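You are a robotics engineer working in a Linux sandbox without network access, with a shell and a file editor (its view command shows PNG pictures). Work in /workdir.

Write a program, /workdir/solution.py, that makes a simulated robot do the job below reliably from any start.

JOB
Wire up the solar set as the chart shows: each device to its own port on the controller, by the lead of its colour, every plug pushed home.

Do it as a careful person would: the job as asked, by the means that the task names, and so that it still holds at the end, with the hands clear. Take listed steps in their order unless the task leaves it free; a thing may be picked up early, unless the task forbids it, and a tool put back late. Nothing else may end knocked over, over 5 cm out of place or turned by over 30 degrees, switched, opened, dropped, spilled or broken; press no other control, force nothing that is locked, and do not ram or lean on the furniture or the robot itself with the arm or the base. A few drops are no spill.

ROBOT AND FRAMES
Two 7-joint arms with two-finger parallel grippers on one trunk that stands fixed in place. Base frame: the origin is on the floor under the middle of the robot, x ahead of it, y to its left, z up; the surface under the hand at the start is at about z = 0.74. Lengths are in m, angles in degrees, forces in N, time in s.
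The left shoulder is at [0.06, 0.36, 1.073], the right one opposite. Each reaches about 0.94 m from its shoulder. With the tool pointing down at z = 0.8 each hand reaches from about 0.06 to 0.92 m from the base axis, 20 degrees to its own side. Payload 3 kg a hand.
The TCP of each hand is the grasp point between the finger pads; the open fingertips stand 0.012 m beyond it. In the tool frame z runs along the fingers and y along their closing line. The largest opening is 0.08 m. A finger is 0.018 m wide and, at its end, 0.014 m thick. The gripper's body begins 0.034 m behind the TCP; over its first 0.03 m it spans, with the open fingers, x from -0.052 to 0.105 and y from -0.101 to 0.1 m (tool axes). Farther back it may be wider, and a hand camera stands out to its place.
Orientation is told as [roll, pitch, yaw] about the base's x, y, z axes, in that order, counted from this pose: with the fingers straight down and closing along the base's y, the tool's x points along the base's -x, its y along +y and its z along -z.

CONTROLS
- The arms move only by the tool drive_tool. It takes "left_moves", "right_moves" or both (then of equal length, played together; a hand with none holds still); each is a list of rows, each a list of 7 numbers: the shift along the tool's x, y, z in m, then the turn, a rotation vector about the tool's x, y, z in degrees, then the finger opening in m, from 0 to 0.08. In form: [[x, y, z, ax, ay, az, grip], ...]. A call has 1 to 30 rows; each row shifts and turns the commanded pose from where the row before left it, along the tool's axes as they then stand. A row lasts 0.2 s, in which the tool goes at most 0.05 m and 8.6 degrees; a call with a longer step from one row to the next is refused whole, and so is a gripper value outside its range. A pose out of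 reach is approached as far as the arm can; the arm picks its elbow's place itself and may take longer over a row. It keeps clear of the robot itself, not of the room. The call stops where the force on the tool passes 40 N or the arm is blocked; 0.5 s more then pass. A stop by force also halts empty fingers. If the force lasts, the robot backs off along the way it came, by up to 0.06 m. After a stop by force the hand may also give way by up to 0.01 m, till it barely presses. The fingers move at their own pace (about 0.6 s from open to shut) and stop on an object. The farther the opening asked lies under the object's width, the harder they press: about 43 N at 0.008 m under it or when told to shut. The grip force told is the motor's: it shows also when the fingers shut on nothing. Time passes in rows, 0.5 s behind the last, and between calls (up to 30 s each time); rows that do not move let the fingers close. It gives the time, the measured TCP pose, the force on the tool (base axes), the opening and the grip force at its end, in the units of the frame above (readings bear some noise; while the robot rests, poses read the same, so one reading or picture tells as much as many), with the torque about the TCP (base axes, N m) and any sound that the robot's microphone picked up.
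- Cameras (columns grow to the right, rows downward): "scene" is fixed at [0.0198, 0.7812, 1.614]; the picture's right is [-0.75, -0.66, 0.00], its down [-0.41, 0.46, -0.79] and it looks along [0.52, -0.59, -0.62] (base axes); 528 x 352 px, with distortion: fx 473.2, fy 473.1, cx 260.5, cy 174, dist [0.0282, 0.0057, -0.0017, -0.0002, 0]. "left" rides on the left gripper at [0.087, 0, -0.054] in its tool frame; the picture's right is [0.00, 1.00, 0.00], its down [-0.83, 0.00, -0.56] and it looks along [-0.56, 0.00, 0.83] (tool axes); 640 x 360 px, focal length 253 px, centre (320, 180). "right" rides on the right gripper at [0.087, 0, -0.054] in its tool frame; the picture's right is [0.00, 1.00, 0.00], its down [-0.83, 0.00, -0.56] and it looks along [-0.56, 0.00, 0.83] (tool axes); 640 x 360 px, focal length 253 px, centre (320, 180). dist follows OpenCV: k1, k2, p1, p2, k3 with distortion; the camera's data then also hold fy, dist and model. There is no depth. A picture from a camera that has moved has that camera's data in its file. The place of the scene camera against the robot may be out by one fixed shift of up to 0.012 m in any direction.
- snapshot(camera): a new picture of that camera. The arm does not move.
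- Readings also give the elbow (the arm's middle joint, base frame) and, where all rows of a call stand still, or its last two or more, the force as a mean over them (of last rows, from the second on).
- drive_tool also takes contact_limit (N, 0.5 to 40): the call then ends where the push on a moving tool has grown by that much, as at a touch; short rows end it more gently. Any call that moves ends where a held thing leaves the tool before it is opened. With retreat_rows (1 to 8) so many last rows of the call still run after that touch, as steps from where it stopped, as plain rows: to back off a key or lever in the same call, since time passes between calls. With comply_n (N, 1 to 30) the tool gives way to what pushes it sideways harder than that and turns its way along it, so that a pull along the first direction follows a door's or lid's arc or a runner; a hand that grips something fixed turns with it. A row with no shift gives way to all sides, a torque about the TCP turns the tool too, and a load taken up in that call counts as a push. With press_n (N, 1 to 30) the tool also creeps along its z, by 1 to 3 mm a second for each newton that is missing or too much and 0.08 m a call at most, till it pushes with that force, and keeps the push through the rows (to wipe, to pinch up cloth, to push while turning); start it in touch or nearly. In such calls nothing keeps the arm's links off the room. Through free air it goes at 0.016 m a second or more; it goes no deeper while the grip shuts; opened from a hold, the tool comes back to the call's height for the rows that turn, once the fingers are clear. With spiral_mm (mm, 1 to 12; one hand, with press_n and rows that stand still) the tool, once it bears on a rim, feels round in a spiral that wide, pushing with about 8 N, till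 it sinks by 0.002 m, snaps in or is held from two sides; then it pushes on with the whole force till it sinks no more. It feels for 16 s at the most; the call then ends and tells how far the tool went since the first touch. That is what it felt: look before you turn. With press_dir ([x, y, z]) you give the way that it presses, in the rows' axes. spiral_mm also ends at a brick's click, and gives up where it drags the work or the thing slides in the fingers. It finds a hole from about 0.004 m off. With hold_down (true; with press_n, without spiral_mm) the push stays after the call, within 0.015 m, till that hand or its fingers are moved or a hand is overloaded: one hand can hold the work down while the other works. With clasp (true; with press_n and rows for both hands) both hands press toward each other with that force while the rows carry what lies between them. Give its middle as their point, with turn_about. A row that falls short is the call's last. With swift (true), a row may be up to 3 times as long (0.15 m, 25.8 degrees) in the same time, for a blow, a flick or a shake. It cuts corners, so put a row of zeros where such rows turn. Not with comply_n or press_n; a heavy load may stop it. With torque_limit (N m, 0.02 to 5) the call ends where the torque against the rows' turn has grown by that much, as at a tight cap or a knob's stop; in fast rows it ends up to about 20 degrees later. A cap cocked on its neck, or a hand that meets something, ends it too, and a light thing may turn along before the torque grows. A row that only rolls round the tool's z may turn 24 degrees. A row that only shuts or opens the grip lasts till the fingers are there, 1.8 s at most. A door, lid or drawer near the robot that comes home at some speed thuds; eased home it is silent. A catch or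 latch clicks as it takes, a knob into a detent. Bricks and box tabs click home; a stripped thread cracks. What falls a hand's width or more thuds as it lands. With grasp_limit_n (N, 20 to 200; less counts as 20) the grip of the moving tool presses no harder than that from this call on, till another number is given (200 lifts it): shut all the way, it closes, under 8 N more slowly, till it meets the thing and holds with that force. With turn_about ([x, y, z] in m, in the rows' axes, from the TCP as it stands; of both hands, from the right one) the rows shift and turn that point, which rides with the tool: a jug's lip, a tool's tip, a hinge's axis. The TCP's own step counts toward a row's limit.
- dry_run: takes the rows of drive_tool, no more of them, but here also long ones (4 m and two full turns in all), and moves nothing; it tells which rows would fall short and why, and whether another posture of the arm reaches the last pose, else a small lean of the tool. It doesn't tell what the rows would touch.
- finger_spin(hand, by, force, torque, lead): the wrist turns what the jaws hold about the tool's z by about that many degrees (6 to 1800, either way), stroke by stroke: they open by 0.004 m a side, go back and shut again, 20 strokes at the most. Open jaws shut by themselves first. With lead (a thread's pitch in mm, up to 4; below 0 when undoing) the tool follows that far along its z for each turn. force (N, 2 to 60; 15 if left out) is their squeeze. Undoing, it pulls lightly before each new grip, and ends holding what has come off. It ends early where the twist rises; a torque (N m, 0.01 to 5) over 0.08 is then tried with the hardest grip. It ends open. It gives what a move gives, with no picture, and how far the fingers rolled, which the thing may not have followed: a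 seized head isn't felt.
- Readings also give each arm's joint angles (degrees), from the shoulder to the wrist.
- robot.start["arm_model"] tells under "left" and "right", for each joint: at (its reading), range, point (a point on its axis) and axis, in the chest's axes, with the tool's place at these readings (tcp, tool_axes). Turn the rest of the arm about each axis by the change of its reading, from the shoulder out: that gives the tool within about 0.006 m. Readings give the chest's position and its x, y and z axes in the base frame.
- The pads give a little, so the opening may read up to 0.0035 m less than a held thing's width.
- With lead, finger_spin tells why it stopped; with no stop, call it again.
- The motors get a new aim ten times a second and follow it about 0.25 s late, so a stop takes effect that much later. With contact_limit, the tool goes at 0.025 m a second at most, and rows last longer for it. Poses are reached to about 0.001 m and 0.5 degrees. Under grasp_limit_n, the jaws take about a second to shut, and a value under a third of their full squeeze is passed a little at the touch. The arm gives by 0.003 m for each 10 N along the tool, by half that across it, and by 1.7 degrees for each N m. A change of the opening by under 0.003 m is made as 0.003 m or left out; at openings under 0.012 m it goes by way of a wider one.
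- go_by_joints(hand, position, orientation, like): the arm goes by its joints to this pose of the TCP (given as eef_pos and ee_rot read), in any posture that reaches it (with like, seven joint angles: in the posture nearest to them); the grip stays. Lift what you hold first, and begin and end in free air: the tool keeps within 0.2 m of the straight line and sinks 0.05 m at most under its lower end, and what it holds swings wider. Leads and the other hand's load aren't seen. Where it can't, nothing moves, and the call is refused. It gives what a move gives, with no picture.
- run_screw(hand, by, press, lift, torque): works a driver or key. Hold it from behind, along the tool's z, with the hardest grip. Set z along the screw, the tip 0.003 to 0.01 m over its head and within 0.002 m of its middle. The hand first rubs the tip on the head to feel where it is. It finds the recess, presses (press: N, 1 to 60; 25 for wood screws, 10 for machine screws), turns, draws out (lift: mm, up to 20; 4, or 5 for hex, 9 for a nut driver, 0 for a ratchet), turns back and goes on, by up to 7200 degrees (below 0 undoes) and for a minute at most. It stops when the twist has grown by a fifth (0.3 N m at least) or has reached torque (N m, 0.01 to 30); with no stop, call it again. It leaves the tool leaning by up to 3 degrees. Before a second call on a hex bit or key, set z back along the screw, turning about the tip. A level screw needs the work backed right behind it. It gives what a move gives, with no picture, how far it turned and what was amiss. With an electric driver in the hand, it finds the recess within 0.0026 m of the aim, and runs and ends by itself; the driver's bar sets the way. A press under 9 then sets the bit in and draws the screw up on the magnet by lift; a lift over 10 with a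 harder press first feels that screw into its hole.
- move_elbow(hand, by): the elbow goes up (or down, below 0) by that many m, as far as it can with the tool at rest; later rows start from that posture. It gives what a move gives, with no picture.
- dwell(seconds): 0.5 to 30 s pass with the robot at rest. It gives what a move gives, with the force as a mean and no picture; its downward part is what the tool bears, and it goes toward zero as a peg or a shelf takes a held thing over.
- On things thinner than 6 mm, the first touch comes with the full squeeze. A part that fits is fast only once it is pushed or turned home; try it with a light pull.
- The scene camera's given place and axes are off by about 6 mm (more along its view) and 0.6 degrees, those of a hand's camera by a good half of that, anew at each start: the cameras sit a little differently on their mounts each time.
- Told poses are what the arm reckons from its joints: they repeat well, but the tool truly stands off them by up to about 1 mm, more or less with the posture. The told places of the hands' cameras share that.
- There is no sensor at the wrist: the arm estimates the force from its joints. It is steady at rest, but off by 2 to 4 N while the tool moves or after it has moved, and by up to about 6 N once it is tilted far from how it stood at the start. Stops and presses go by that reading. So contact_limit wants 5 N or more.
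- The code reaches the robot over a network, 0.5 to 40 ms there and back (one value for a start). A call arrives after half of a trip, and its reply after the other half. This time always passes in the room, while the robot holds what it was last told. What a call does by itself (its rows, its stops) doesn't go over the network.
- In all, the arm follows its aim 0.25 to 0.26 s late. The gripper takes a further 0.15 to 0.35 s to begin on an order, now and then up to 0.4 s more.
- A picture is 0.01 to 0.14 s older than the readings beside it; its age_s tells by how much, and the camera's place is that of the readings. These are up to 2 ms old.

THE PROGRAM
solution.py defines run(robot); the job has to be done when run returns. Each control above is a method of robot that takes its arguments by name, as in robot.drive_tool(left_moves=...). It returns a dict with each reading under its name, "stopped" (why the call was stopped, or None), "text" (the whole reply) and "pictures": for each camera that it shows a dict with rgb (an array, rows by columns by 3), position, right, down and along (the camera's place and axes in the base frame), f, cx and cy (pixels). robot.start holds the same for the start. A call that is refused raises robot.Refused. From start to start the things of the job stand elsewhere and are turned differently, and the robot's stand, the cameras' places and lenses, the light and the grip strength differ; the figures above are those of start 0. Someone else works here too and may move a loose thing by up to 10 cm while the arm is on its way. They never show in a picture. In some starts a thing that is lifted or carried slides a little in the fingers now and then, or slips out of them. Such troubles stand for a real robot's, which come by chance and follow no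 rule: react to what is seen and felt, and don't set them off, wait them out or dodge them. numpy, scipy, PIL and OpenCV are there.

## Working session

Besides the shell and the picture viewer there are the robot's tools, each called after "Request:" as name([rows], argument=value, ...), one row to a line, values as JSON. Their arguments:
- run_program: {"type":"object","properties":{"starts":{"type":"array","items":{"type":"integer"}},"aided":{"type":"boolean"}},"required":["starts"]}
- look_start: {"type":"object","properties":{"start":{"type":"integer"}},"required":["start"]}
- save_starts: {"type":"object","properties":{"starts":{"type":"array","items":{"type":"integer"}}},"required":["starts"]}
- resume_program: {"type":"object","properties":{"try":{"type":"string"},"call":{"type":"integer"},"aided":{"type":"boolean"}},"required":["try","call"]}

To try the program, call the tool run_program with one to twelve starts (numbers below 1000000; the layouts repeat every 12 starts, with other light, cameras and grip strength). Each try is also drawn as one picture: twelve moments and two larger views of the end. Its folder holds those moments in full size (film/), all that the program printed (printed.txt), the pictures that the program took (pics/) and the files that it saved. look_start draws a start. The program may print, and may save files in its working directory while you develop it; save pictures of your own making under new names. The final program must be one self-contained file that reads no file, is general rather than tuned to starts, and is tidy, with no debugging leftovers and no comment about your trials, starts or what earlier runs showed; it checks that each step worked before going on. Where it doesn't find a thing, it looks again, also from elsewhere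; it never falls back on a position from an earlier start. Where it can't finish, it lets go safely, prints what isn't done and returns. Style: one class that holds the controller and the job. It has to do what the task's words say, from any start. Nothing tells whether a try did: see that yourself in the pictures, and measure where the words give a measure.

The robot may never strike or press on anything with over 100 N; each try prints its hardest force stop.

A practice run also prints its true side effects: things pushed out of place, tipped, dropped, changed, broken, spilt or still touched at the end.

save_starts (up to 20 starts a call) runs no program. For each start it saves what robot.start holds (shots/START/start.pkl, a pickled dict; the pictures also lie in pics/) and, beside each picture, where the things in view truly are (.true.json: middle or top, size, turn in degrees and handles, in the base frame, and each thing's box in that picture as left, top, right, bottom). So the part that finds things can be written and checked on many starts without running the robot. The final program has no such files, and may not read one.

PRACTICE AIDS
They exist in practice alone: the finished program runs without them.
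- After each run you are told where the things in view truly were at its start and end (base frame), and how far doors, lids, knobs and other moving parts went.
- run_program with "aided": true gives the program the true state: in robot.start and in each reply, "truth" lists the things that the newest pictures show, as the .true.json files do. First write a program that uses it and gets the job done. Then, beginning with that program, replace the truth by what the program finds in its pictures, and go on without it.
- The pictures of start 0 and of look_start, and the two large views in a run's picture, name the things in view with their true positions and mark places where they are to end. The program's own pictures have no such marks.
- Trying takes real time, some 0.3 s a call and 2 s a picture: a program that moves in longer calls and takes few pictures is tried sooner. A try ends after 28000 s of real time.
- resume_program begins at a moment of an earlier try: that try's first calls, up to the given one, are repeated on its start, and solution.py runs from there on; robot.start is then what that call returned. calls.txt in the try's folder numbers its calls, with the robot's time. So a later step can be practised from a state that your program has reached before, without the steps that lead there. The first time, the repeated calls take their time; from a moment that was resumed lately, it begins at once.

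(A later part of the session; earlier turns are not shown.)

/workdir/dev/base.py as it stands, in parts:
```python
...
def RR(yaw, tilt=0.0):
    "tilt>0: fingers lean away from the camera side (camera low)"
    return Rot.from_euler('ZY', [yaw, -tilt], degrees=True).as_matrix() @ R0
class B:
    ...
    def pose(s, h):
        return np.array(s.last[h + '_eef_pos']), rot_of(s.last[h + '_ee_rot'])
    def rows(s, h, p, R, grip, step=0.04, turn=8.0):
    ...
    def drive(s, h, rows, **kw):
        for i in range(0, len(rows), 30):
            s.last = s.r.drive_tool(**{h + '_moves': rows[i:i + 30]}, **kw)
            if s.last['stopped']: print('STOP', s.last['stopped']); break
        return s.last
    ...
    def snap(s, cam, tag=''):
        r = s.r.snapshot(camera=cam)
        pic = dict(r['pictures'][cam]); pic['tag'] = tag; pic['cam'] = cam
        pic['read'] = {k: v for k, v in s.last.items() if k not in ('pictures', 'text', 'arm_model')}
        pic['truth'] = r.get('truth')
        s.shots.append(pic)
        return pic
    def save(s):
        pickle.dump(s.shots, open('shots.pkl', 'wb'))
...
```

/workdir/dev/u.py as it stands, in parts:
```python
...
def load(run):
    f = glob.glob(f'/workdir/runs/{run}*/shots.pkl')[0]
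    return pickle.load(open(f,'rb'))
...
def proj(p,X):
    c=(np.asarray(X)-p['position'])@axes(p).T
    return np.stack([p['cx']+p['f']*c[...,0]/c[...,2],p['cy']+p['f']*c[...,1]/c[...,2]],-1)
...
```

```bash
cd /workdir/dev; cat > r1.py <<'EOF'
from u import *
RES=0.001
def top(p,z,x0=0.45,y0=-0.6,nx=520,ny=1100,res=RES):
    X=np.stack(np.broadcast_arrays((x0+res*np.arange(nx))[:,None],(y0+res*np.arange(ny))[None],z),-1)
    uv=proj(p,X).astype(np.float32)
    ok=(uv[...,0]>1)&(uv[...,0]<638)&(uv[...,1]>1)&(uv[...,1]<358)
    return cv2.remap(p['rgb'].astype(np.float32),uv[...,0],uv[...,1],cv2.INTER_LINEAR,borderMode=cv2.BORDER_REPLICATE),ok
def ringscore(im):
    g=cv2.GaussianBlur(im.min(2),(0,0),0.8)
    G=cv2.Sobel(g,-1,1,0)/8+1j*cv2.Sobel(g,-1,0,1)/8
    O=G*G/(np.abs(G)**2+1.5**2)
    k=np.arange(-15,16);Z=k[None]+1j*k[:,None];r=np.abs(Z)
    W=np.exp(-0.5*((r-12)/0.8)**2);K=W/W.sum()*np.exp(2j*np.angle(Z))
    edge=cv2.filter2D(O.real.astype(np.float32),-1,K.real)+cv2.filter2D(O.imag.astype(np.float32),-1,K.imag)
    W=np.exp(-0.5*((r-3.5)/0.8)**2);K=W/W.sum()*np.exp(1j*np.angle(Z))
    N=G/np.sqrt(np.abs(G)**2+1.5**2)
    hole=cv2.filter2D(N.real.astype(np.float32),-1,K.real)+cv2.filter2D(N.imag.astype(np.float32),-1,K.imag)
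    return np.sqrt(np.clip(edge,0,1)*np.clip(hole,0,1))
if __name__=='__main__':
  for i in range(12):
    s=pickle.load(open(f'/workdir/shots/{i}/start.pkl','rb'))
    for c in ('left','right'):
        im,ok=top(s['pictures'][c],0.777);sc=ringscore(im)*ok
        d=cv2.dilate(sc,np.ones((15,15)));pk=np.argwhere((sc==d)&(sc>0.45))
        print(i,c,' '.join(f'({0.45+a*RES:.3f},{-0.6+b*RES:.3f}:{sc[a,b]:.2f})' for a,b in sorted(map(tuple,pk),key=lambda t:(t[0]>270,-t[1]))))
EOF
python3 r1.py
```

```text
0 left (0.696,0.389:0.61) (0.576,0.372:0.65) (0.674,0.059:0.98) (0.674,0.015:0.99) (0.708,-0.007:0.56) (0.707,-0.020:0.47) (0.674,-0.029:0.99) (0.701,-0.049:0.60) (0.674,-0.072:0.98) (0.673,-0.116:0.98) (0.635,-0.291:0.47) (0.871,0.369:0.48) (0.795,0.364:0.46) (0.733,0.350:0.46) (0.815,0.316:0.95) (0.818,0.207:0.47) (0.788,0.165:0.45) (0.840,0.163:0.51) (0.788,0.155:0.53) (0.841,0.153:0.62) (0.865,0.147:0.91) (0.839,0.103:0.46) (0.921,0.082:0.54) (0.767,0.012:0.48) (0.763,-0.001:0.48) (0.788,-0.016:0.45) (0.808,-0.025:0.93) (0.764,-0.040:0.53) (0.767,-0.051:0.46) (0.823,-0.214:0.98) (0.804,-0.360:0.94) (0.799,-0.413:0.45) (0.745,-0.414:0.46) (0.861,-0.452:0.52) (0.949,-0.521:0.54)
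0 right (0.675,0.054:0.99) (0.675,0.010:0.99) (0.710,-0.012:0.56) (0.710,-0.023:0.48) (0.675,-0.034:0.99) (0.705,-0.038:0.51) (0.704,-0.055:0.63) (0.676,-0.078:0.99) (0.676,-0.122:0.99) (0.646,-0.330:0.52) (0.544,-0.497:0.46) (0.701,-0.513:0.46) (0.659,-0.517:0.51) (0.702,-0.538:0.48) (0.648,-0.543:0.46) (0.628,-0.561:0.49) (0.966,0.355:0.45) (0.940,0.346:0.47) (0.903,0.316:0.46) (0.966,0.313:0.47) (0.813,0.307:0.95) (0.966,0.271:0.52) (0.843,0.197:0.57) (0.868,0.192:0.94) (0.843,0.187:0.52) (0.787,0.128:0.48) (0.766,-0.017:0.50) (0.811,-0.039:0.78) (0.765,-0.058:0.46) (0.764,-0.069:0.51) (0.767,-0.077:0.53) (0.890,-0.078:0.47) (0.812,-0.159:0.52) (0.813,-0.178:0.50) (0.830,-0.215:0.98) (0.769,-0.247:0.54) (0.781,-0.248:0.47) (0.786,-0.363:0.49) (0.811,-0.380:0.92) (0.754,-0.451:0.47) (0.734,-0.523:0.46) (0.812,-0.523:0.59) (0.827,-0.576:0.48)
1 left (0.586,0.335:0.59) (0.566,0.287:0.46) (0.678,0.009:0.99) (0.678,-0.035:0.97) (0.712,-0.057:0.60) (0.678,-0.079:0.98) (0.706,-0.100:0.53) (0.542,-0.101:0.54) (0.678,-0.123:0.98) (0.678,-0.167:0.98) (0.725,0.356:0.50) (0.743,0.353:0.46) (0.876,0.322:0.46) (0.819,0.271:0.98) (0.746,0.111:0.49) (0.833,0.095:0.60) (0.856,0.088:0.93) (0.800,-0.049:0.48) (0.934,-0.061:0.48) (0.816,-0.073:0.90) (0.886,-0.073:0.49) (0.855,-0.125:0.45) (0.829,-0.268:0.96)
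1 right (0.693,0.087:0.47) (0.516,0.007:0.48) (0.674,0.005:0.99) (0.674,-0.039:0.99) (0.708,-0.061:0.55) (0.708,-0.074:0.46) (0.674,-0.083:0.99) (0.703,-0.104:0.61) (0.674,-0.127:0.98) (0.531,-0.157:0.48) (0.674,-0.172:0.98) (0.637,-0.379:0.53) (0.675,-0.534:0.65) (0.624,-0.539:0.52) (0.602,-0.558:0.49) (0.682,-0.593:0.47) (0.813,0.261:0.98) (0.849,0.142:0.61) (0.872,0.136:0.95) (0.763,-0.061:0.51) (0.878,-0.082:0.55) (0.809,-0.086:0.90) (0.765,-0.093:0.51) (0.915,-0.118:0.51) (0.763,-0.121:0.59) (0.808,-0.144:0.50) (0.808,-0.201:0.59) (0.813,-0.224:0.45) (0.829,-0.265:0.98) (0.883,-0.293:0.49) (0.841,-0.571:0.47) (0.802,-0.575:0.50) (0.905,-0.592:0.53)
2 left (0.700,0.425:0.46) (0.615,0.329:0.47) (0.652,0.289:0.58) (0.538,0.270:0.58) (0.623,-0.045:0.99) (0.624,-0.089:0.99) (0.658,-0.111:0.61) (0.659,-0.122:0.46) (0.624,-0.133:0.99) (0.653,-0.154:0.58) (0.625,-0.177:0.99) (0.625,-0.222:0.99) (0.778,0.491:0.68) (0.965,0.291:0.49) (0.761,0.214:0.97) (0.783,0.107:0.55) (0.773,0.045:0.57) (0.797,0.039:0.95) (0.939,-0.060:0.47) (0.763,-0.127:0.94) (0.776,-0.323:0.98)
2 right (0.629,-0.002:0.52) (0.621,-0.034:0.99) (0.621,-0.078:0.99) (0.654,-0.100:0.58) (0.621,-0.122:0.99) (0.650,-0.143:0.60) (0.621,-0.166:0.98) (0.622,-0.209:0.98) (0.720,-0.329:0.48) (0.603,-0.415:0.64) (0.677,-0.553:0.45) (0.966,0.367:0.46) (0.966,0.321:0.48) (0.966,0.275:0.47) (0.966,0.229:0.54) (0.763,0.224:0.98) (0.859,0.160:0.49) (0.915,0.141:0.54) (0.771,0.101:0.59) (0.794,0.095:0.98) (0.934,-0.082:0.47) (0.759,-0.125:0.90) (0.724,-0.161:0.48) (0.933,-0.161:0.52) (0.844,-0.162:0.49) (0.769,-0.300:0.99) (0.758,-0.462:0.96) (0.867,-0.472:0.45) (0.909,-0.525:0.47) (0.899,-0.548:0.66)
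3 left (0.586,0.385:0.72) (0.699,0.176:0.45) (0.679,0.060:0.99) (0.679,0.016:0.97) (0.712,-0.006:0.61) (0.471,-0.024:0.53) (0.679,-0.027:0.98) (0.708,-0.048:0.65) (0.679,-0.070:0.98) (0.519,-0.105:0.49) (0.679,-0.114:0.98) (0.821,0.320:0.96) (0.816,0.268:0.50) (0.731,0.172:0.52) (0.837,0.142:0.51) (0.860,0.136:0.95) (0.837,0.132:0.46) (0.836,0.119:0.50) (0.920,-0.007:0.54) (0.816,-0.021:0.82) (0.828,-0.213:0.95)
3 right (0.554,0.057:0.47) (0.526,0.054:0.48) (0.515,0.053:0.56) (0.673,0.047:0.99) (0.673,0.004:0.99) (0.703,-0.018:0.63) (0.706,-0.028:0.46) (0.673,-0.039:0.99) (0.703,-0.043:0.60) (0.702,-0.060:0.68) (0.673,-0.081:0.99) (0.673,-0.124:0.99) (0.640,-0.333:0.46) (0.542,-0.396:0.46) (0.455,-0.414:0.46) (0.580,-0.422:0.47) (0.624,-0.512:0.47) (0.665,-0.512:0.47) (0.582,-0.525:0.45) (0.663,-0.532:0.61) (0.614,-0.536:0.55) (0.595,-0.552:0.51) (0.521,-0.557:0.49) (0.668,-0.586:0.49) (0.967,0.399:0.50) (0.967,0.387:0.49) (0.934,0.370:0.47) (0.967,0.358:0.51) (0.967,0.346:0.53) (0.967,0.317:0.49) (0.966,0.305:0.51) (0.808,0.292:0.92) (0.966,0.278:0.51) (0.967,0.264:0.52) (0.934,0.254:0.46) (0.758,0.212:0.46) (0.869,0.186:0.93) (0.844,0.181:0.45) (0.732,0.139:0.47) (0.723,0.114:0.45) (0.902,-0.066:0.48) (0.759,-0.082:0.47) (0.801,-0.161:0.55) (0.825,-0.215:0.97) (0.894,-0.252:0.47) (0.801,-0.268:0.61) (0.804,-0.376:0.73) (0.926,-0.465:0.46) (0.730,-0.490:0.48) (0.822,-0.512:0.46) (0.725,-0.514:0.46) (0.768,-0.518:0.55) (0.782,-0.568:0.51) (0.785,-0.586:0.46) (0.876,-0.591:0.65)
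4 left (0.666,0.408:0.45) (0.550,0.383:0.63) (0.710,0.333:0.46) (0.635,0.160:0.48) (0.631,0.065:0.99) (0.631,0.022:0.99) (0.665,0.000:0.53) (0.631,-0.021:0.99) (0.659,-0.041:0.60) (0.631,-0.063:0.99) (0.631,-0.106:0.99) (0.869,0.412:0.46) (0.773,0.364:0.47) (0.772,0.319:0.98) (0.795,0.219:0.56) (0.860,0.217:0.45) (0.905,0.171:0.49) (0.777,0.146:0.63) (0.800,0.140:0.97) (0.917,0.101:0.47) (0.922,0.039:0.45) (0.871,-0.006:0.45) (0.767,-0.015:0.91) (0.833,-0.016:0.51) (0.771,-0.070:0.48) (0.776,-0.204:0.99)
4 right (0.697,0.291:0.45) (0.627,0.055:0.99) (0.628,0.011:0.99) (0.662,-0.011:0.59) (0.663,-0.021:0.51) (0.628,-0.033:0.99) (0.657,-0.054:0.59) (0.628,-0.077:0.99) (0.628,-0.121:0.99) (0.601,-0.334:0.55) (0.660,-0.456:0.47) (0.619,-0.515:0.47) (0.591,-0.519:0.50) (0.497,-0.533:0.49) (0.508,-0.553:0.45) (0.567,-0.565:0.45) (0.704,-0.576:0.52) (0.649,-0.579:0.54) (0.592,-0.594:0.49) (0.860,0.363:0.46) (0.862,0.325:0.48) (0.768,0.313:0.97) (0.822,0.243:0.45) (0.925,0.212:0.50) (0.787,0.188:0.65) (0.811,0.182:0.97) (0.787,0.165:0.52) (0.763,0.125:0.51) (0.919,0.035:0.46) (0.723,-0.012:0.53) (0.746,-0.028:0.48) (0.766,-0.036:0.86) (0.835,-0.038:0.48) (0.925,-0.064:0.47) (0.724,-0.073:0.55) (0.750,-0.094:0.49) (0.772,-0.098:0.60) (0.927,-0.126:0.47) (0.773,-0.158:0.49) (0.781,-0.214:0.98) (0.851,-0.249:0.52) (0.885,-0.359:0.48) (0.742,-0.364:0.49) (0.767,-0.381:0.96) (0.869,-0.516:0.51) (0.855,-0.537:0.47) (0.878,-0.542:0.47) (0.911,-0.579:0.47) (0.882,-0.585:0.48) (0.739,-0.586:0.48) (0.834,-0.586:0.50)
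5 left (0.668,0.349:0.47) (0.586,0.275:0.65) (0.678,-0.047:0.99) (0.678,-0.091:0.97) (0.713,-0.113:0.58) (0.678,-0.135:0.97) (0.707,-0.156:0.60) (0.678,-0.180:0.97) (0.531,-0.184:0.47) (0.540,-0.186:0.55) (0.581,-0.193:0.47) (0.572,-0.196:0.47) (0.679,-0.224:0.97) (0.902,0.305:0.46) (0.969,0.228:0.47) (0.817,0.215:0.97) (0.969,0.213:0.52) (0.968,0.198:0.50) (0.968,0.187:0.50) (0.779,0.183:0.48) (0.969,0.172:0.56) (0.912,0.159:0.46) (0.968,0.158:0.54) (0.968,0.144:0.48) (0.752,0.085:0.46) (0.837,0.052:0.45) (0.837,0.042:0.52) (0.860,0.035:0.97) (0.839,0.019:0.49) (0.836,0.001:0.48) (0.846,-0.060:0.46) (0.816,-0.128:0.87) (0.831,-0.326:0.95) (0.830,-0.358:0.47) (0.851,-0.380:0.47)
5 right (0.672,-0.044:0.99) (0.559,-0.078:0.45) (0.519,-0.088:0.45) (0.672,-0.088:0.99) (0.706,-0.110:0.59) (0.707,-0.121:0.48) (0.672,-0.132:0.98) (0.702,-0.152:0.57) (0.673,-0.175:0.99) (0.673,-0.219:0.99) (0.524,-0.238:0.46) (0.640,-0.426:0.54) (0.962,0.352:0.45) (0.809,0.209:0.97) (0.840,0.111:0.50) (0.840,0.100:0.63) (0.864,0.094:0.95) (0.736,0.039:0.49) (0.788,-0.104:0.48) (0.763,-0.113:0.49) (0.874,-0.132:0.54) (0.807,-0.136:0.90) (0.763,-0.173:0.59) (0.829,-0.191:0.48) (0.808,-0.255:0.47) (0.826,-0.311:0.98) (0.897,-0.339:0.46) (0.913,-0.350:0.46) (0.910,-0.457:0.53) (0.808,-0.475:0.66)
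6 left (0.660,0.300:0.48) (0.542,0.281:0.59) (0.676,0.091:0.45) (0.627,-0.048:0.99) (0.628,-0.092:0.99) (0.662,-0.115:0.55) (0.663,-0.126:0.45) (0.628,-0.137:0.99) (0.657,-0.157:0.56) (0.628,-0.181:0.73) (0.767,0.262:0.46) (0.768,0.215:0.96) (0.789,0.115:0.55) (0.779,0.030:0.52) (0.803,0.024:0.94) (0.895,-0.041:0.46) (0.768,-0.128:0.92)
6 right (0.627,0.050:0.46) (0.627,0.023:0.47) (0.624,-0.047:0.99) (0.624,-0.090:0.99) (0.656,-0.112:0.57) (0.718,-0.119:0.49) (0.624,-0.133:0.99) (0.652,-0.154:0.67) (0.624,-0.177:0.99) (0.623,-0.221:0.99) (0.719,-0.343:0.48) (0.600,-0.431:0.49) (0.713,-0.448:0.48) (0.890,0.208:0.45) (0.809,0.095:0.97) (0.924,-0.135:0.47) (0.760,-0.139:0.86) (0.728,-0.311:0.45) (0.774,-0.312:0.99) (0.729,-0.320:0.45) (0.965,-0.333:0.45) (0.729,-0.345:0.48) (0.875,-0.453:0.45) (0.758,-0.475:0.95) (0.817,-0.593:0.48)
7 left (0.704,0.352:0.47) (0.583,0.335:0.63) (0.623,0.311:0.47) (0.679,0.000:0.98) (0.679,-0.044:0.98) (0.714,-0.067:0.59) (0.714,-0.078:0.46) (0.678,-0.089:0.96) (0.566,-0.100:0.45) (0.527,-0.108:0.47) (0.707,-0.110:0.47) (0.678,-0.133:0.97) (0.678,-0.178:0.97) (0.826,0.267:0.96) (0.840,0.163:0.55) (0.847,0.082:0.47) (0.871,0.075:0.86) (0.824,-0.006:0.62) (0.818,-0.082:0.89) (0.843,-0.135:0.48) (0.925,-0.211:0.45) (0.832,-0.282:0.97) (0.815,-0.307:0.46) (0.961,-0.412:0.48)
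7 right (0.688,0.300:0.68) (0.691,0.119:0.47) (0.660,0.118:0.45) (0.675,0.005:0.99) (0.676,-0.039:0.98) (0.707,-0.061:0.63) (0.676,-0.083:0.99) (0.707,-0.087:0.56) (0.705,-0.104:0.69) (0.676,-0.127:0.99) (0.677,-0.171:0.99) (0.667,-0.340:0.48) (0.652,-0.348:0.49) (0.638,-0.380:0.59) (0.454,-0.458:0.46) (0.546,-0.555:0.54) (0.664,-0.567:0.52) (0.618,-0.570:0.53) (0.698,-0.577:0.55) (0.567,-0.580:0.48) (0.662,-0.591:0.49) (0.941,0.337:0.45) (0.939,0.296:0.45) (0.813,0.260:0.95) (0.849,0.143:0.51) (0.873,0.138:0.91) (0.849,0.133:0.50) (0.894,-0.035:0.45) (0.763,-0.062:0.51) (0.790,-0.079:0.46) (0.761,-0.080:0.47) (0.811,-0.086:0.86) (0.791,-0.099:0.48) (0.763,-0.104:0.46) (0.810,-0.113:0.49) (0.765,-0.122:0.54) (0.888,-0.144:0.48) (0.787,-0.145:0.53) (0.810,-0.148:0.64) (0.960,-0.163:0.48) (0.917,-0.222:0.53) (0.774,-0.262:0.45) (0.832,-0.264:0.98) (0.781,-0.288:0.47) (0.768,-0.294:0.45) (0.831,-0.295:0.48) (0.787,-0.412:0.47) (0.811,-0.427:0.66) (0.780,-0.576:0.65)
8 left (0.704,0.253:0.55) (0.669,-0.092:0.99) (0.669,-0.136:0.99) (0.704,-0.158:0.56) (0.669,-0.180:0.99) (0.698,-0.200:0.58) (0.669,-0.223:0.99) (0.835,0.464:0.76) (0.812,0.170:0.96) (0.834,0.067:0.52) (0.819,-0.012:0.51) (0.843,-0.018:0.92) (0.882,-0.160:0.45) (0.808,-0.172:0.93)
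8 right (0.685,0.213:0.53) (0.689,-0.055:0.45) (0.670,-0.088:0.98) (0.670,-0.132:0.98) (0.703,-0.155:0.52) (0.670,-0.176:0.98) (0.698,-0.197:0.60) (0.670,-0.220:0.97) (0.671,-0.265:0.97) (0.453,-0.571:0.47) (0.453,-0.580:0.45) (0.784,0.191:0.50) (0.809,0.168:0.95) (0.836,0.047:0.57) (0.860,0.042:0.93) (0.833,-0.002:0.45) (0.762,-0.156:0.52) (0.873,-0.174:0.48) (0.760,-0.180:0.48) (0.805,-0.180:0.87) (0.874,-0.182:0.49) (0.911,-0.208:0.49) (0.760,-0.210:0.54) (0.762,-0.218:0.54) (0.787,-0.238:0.48) (0.969,-0.259:0.45) (0.808,-0.301:0.48) (0.823,-0.356:0.97) (0.769,-0.357:0.46) (0.910,-0.387:0.47) (0.804,-0.522:0.97)
9 left (0.651,0.476:0.47) (0.639,0.354:0.64) (0.525,0.333:0.68) (0.622,0.009:0.99) (0.623,-0.035:0.99) (0.656,-0.057:0.49) (0.623,-0.079:0.99) (0.714,-0.080:0.46) (0.651,-0.099:0.53) (0.623,-0.123:0.99) (0.623,-0.167:0.98) (0.760,0.272:0.97) (0.773,0.172:0.57) (0.788,0.091:0.53) (0.812,0.085:0.92) (0.758,-0.069:0.94) (0.826,-0.075:0.46) (0.821,-0.121:0.47) (0.776,-0.268:0.99)
9 right (0.670,0.048:0.47) (0.621,0.008:0.99) (0.621,-0.036:0.99) (0.655,-0.058:0.57) (0.514,-0.061:0.62) (0.622,-0.080:0.99) (0.651,-0.101:0.59) (0.622,-0.124:0.99) (0.622,-0.168:0.99) (0.601,-0.388:0.49) (0.589,-0.572:0.56) (0.919,0.196:0.46) (0.773,0.164:0.49) (0.774,0.153:0.60) (0.797,0.147:0.97) (0.772,0.103:0.46) (0.760,-0.085:0.91) (0.795,-0.145:0.46) (0.750,-0.146:0.47) (0.921,-0.215:0.47) (0.725,-0.229:0.48) (0.774,-0.259:0.99) (0.727,-0.297:0.48) (0.797,-0.375:0.58) (0.866,-0.403:0.47) (0.881,-0.425:0.49) (0.762,-0.428:0.97) (0.867,-0.489:0.48) (0.953,-0.517:0.50) (0.902,-0.521:0.61)
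10 left (0.707,0.301:0.52) (0.678,-0.036:0.98) (0.678,-0.078:0.98) (0.712,-0.100:0.48) (0.678,-0.121:0.98) (0.706,-0.141:0.53) (0.677,-0.164:0.98) (0.818,0.221:0.96) (0.835,0.043:0.53) (0.858,0.036:0.93) (0.820,-0.038:0.53) (0.812,-0.113:0.84) (0.793,-0.136:0.45)
10 right (0.694,0.013:0.50) (0.671,-0.041:0.98) (0.671,-0.085:0.99) (0.701,-0.108:0.59) (0.705,-0.118:0.51) (0.671,-0.129:0.98) (0.702,-0.133:0.53) (0.700,-0.150:0.68) (0.671,-0.173:0.99) (0.671,-0.217:0.99) (0.629,-0.240:0.46) (0.599,-0.345:0.47) (0.650,-0.429:0.49) (0.932,0.288:0.46) (0.812,0.214:0.94) (0.931,0.208:0.47) (0.931,0.168:0.46) (0.850,0.092:0.93) (0.727,0.000:0.48) (0.788,-0.127:0.52) (0.808,-0.134:0.78) (0.789,-0.147:0.51) (0.912,-0.159:0.54) (0.794,-0.196:0.48) (0.968,-0.219:0.49) (0.969,-0.233:0.48) (0.772,-0.276:0.53) (0.821,-0.308:0.98) (0.775,-0.345:0.46) (0.918,-0.448:0.51) (0.807,-0.475:0.94) (0.908,-0.532:0.46) (0.943,-0.566:0.49)
11 left (0.574,0.492:0.54) (0.622,0.444:0.49) (0.639,0.429:0.45) (0.678,0.389:0.67) (0.566,0.372:0.65) (0.563,0.341:0.49) (0.719,0.323:0.51) (0.720,0.192:0.57) (0.705,0.145:0.53) (0.499,0.082:0.46) (0.667,0.064:0.99) (0.666,0.022:0.99) (0.699,0.001:0.60) (0.699,-0.009:0.47) (0.666,-0.020:0.99) (0.693,-0.041:0.63) (0.666,-0.062:0.99) (0.520,-0.064:0.53) (0.665,-0.104:0.98) (0.647,-0.137:0.46) (0.658,-0.138:0.46) (0.867,0.406:0.50) (0.847,0.364:0.46) (0.802,0.315:0.96) (0.755,0.296:0.46) (0.777,0.167:0.51) (0.777,0.158:0.61) (0.844,0.146:0.55) (0.867,0.139:0.95) (0.774,0.124:0.47) (0.933,0.029:0.45) (0.745,-0.023:0.52) (0.871,-0.197:0.48) (0.812,-0.202:0.98) (0.891,-0.223:0.54) (0.810,-0.230:0.47)
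11 right (0.702,0.371:0.64) (0.705,0.347:0.46) (0.578,0.318:0.47) (0.680,0.060:0.98) (0.680,0.015:0.98) (0.715,-0.007:0.58) (0.709,-0.017:0.46) (0.680,-0.029:0.98) (0.709,-0.051:0.65) (0.681,-0.074:0.98) (0.680,-0.119:0.98) (0.647,-0.328:0.51) (0.458,-0.355:0.46) (0.691,-0.513:0.46) (0.596,-0.523:0.51) (0.676,-0.535:0.47) (0.620,-0.551:0.53) (0.661,-0.566:0.58) (0.774,0.352:0.46) (0.824,0.322:0.98) (0.805,0.294:0.47) (0.877,0.254:0.46) (0.847,0.203:0.50) (0.847,0.193:0.57) (0.871,0.186:0.95) (0.844,0.141:0.49) (0.775,-0.006:0.55) (0.774,-0.030:0.48) (0.819,-0.032:0.89) (0.890,-0.036:0.56) (0.777,-0.039:0.49) (0.774,-0.059:0.50) (0.776,-0.068:0.64) (0.802,-0.087:0.50) (0.824,-0.087:0.50) (0.823,-0.151:0.61) (0.835,-0.213:0.98) (0.819,-0.235:0.49) (0.900,-0.267:0.50) (0.964,-0.309:0.47) (0.770,-0.348:0.48) (0.793,-0.362:0.52) (0.817,-0.378:0.95) (0.726,-0.469:0.53) (0.903,-0.500:0.49) (0.954,-0.534:0.48) (0.766,-0.543:0.51) (0.723,-0.562:0.52) (0.792,-0.595:0.49)
```

```bash
cd /workdir; cat > dev/e4.py <<'EOF'
def run(robot):
    b = B(robot)
    ang={'left':(0,0),'right':(0,0)}
    def go(h,p,yaw,tilt):
        p0,Ra=b.pose(h);y0,t0=ang[h];p=np.array(p,float)
        n=int(max(1,np.ceil(np.linalg.norm(p-p0)/0.048),np.ceil(np.hypot(yaw-y0,tilt-t0)/8.0)));rows=[]
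        for i in range(n):
            Rb=RR(y0+(yaw-y0)*(i+1)/n,t0+(tilt-t0)*(i+1)/n)
            rows.append([*map(float,Ra.T@(p-p0)/n),*map(float,Rot.from_matrix(Ra.T@Rb).as_rotvec(degrees=True)),0.08]);Ra=Rb
        b.drive(h,rows+[[0]*6+[0.08]]*3);ang[h]=(yaw,tilt)
        print(h,round(b.last['t'],1),np.round(1000*(b.pose(h)[0]-p),1),b.last[h+'_joint angles'])
    def top(p,z,x0=0.45,y0=-0.6,nx=520,ny=1100,res=0.001):
        X=np.stack(np.broadcast_arrays((x0+res*np.arange(nx))[:,None],(y0+res*np.arange(ny))[None],z),-1)
        c=(X-p['position'])@np.array([p['right'],p['down'],p['along']]).T
        uv=(c[...,:2]/c[...,2:]*p['f']+[p['cx'],p['cy']]).astype(np.float32)
        return cv2.remap(p['rgb'].astype(np.float32),uv[...,0],uv[...,1],cv2.INTER_LINEAR)
    sc=ringscore(top(robot.start['pictures']['right'],0.777));sc=cv2.dilate(sc,np.ones((3,3)))
    tot=sum(np.roll(sc,44*k,1) for k in range(-2,3));a,c=np.unravel_index(tot.argmax(),tot.shape)
    C=np.array([0.45+a/1000,-0.6+c/1000,0]);print(C)
    park={'left':[0.38,0.42,1.12],'right':[0.38,-0.42,1.12]}
    go('right',park['right'],0,0)
    for h,s in (('left',1),('right',-1)):
        for tag,dx,dy,z,yaw,tilt in [('A',-0.10,0.22,1.05,0,-15),('B',-0.05,0.03,0.95,-20,-10),('C',0.07,0.05,0.98,-90,-25),('D',0.10,0.04,1.0,-170,-34),('E',0.16,0.27,0.97,-180,-34),('F',0.0,0.22,1.07,-180,-34),('G',0.07,0.28,0.98,0,-10)]:
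            R=RR(yaw*s,tilt);cam=C+[dx,dy*s,z]
            go(h,cam-R@[0.087,0,-0.054],yaw*s,tilt);b.snap(h,tag)
        go(h,park[h],0,0)
    b.snap('scene')
    b.save()
EOF
(cat dev/base.py; sed -n '/^def ringscore/,/^if __name/p' dev/r1.py | head -n -1; cat dev/e4.py) > solution.py
```

```text
(no output)
```

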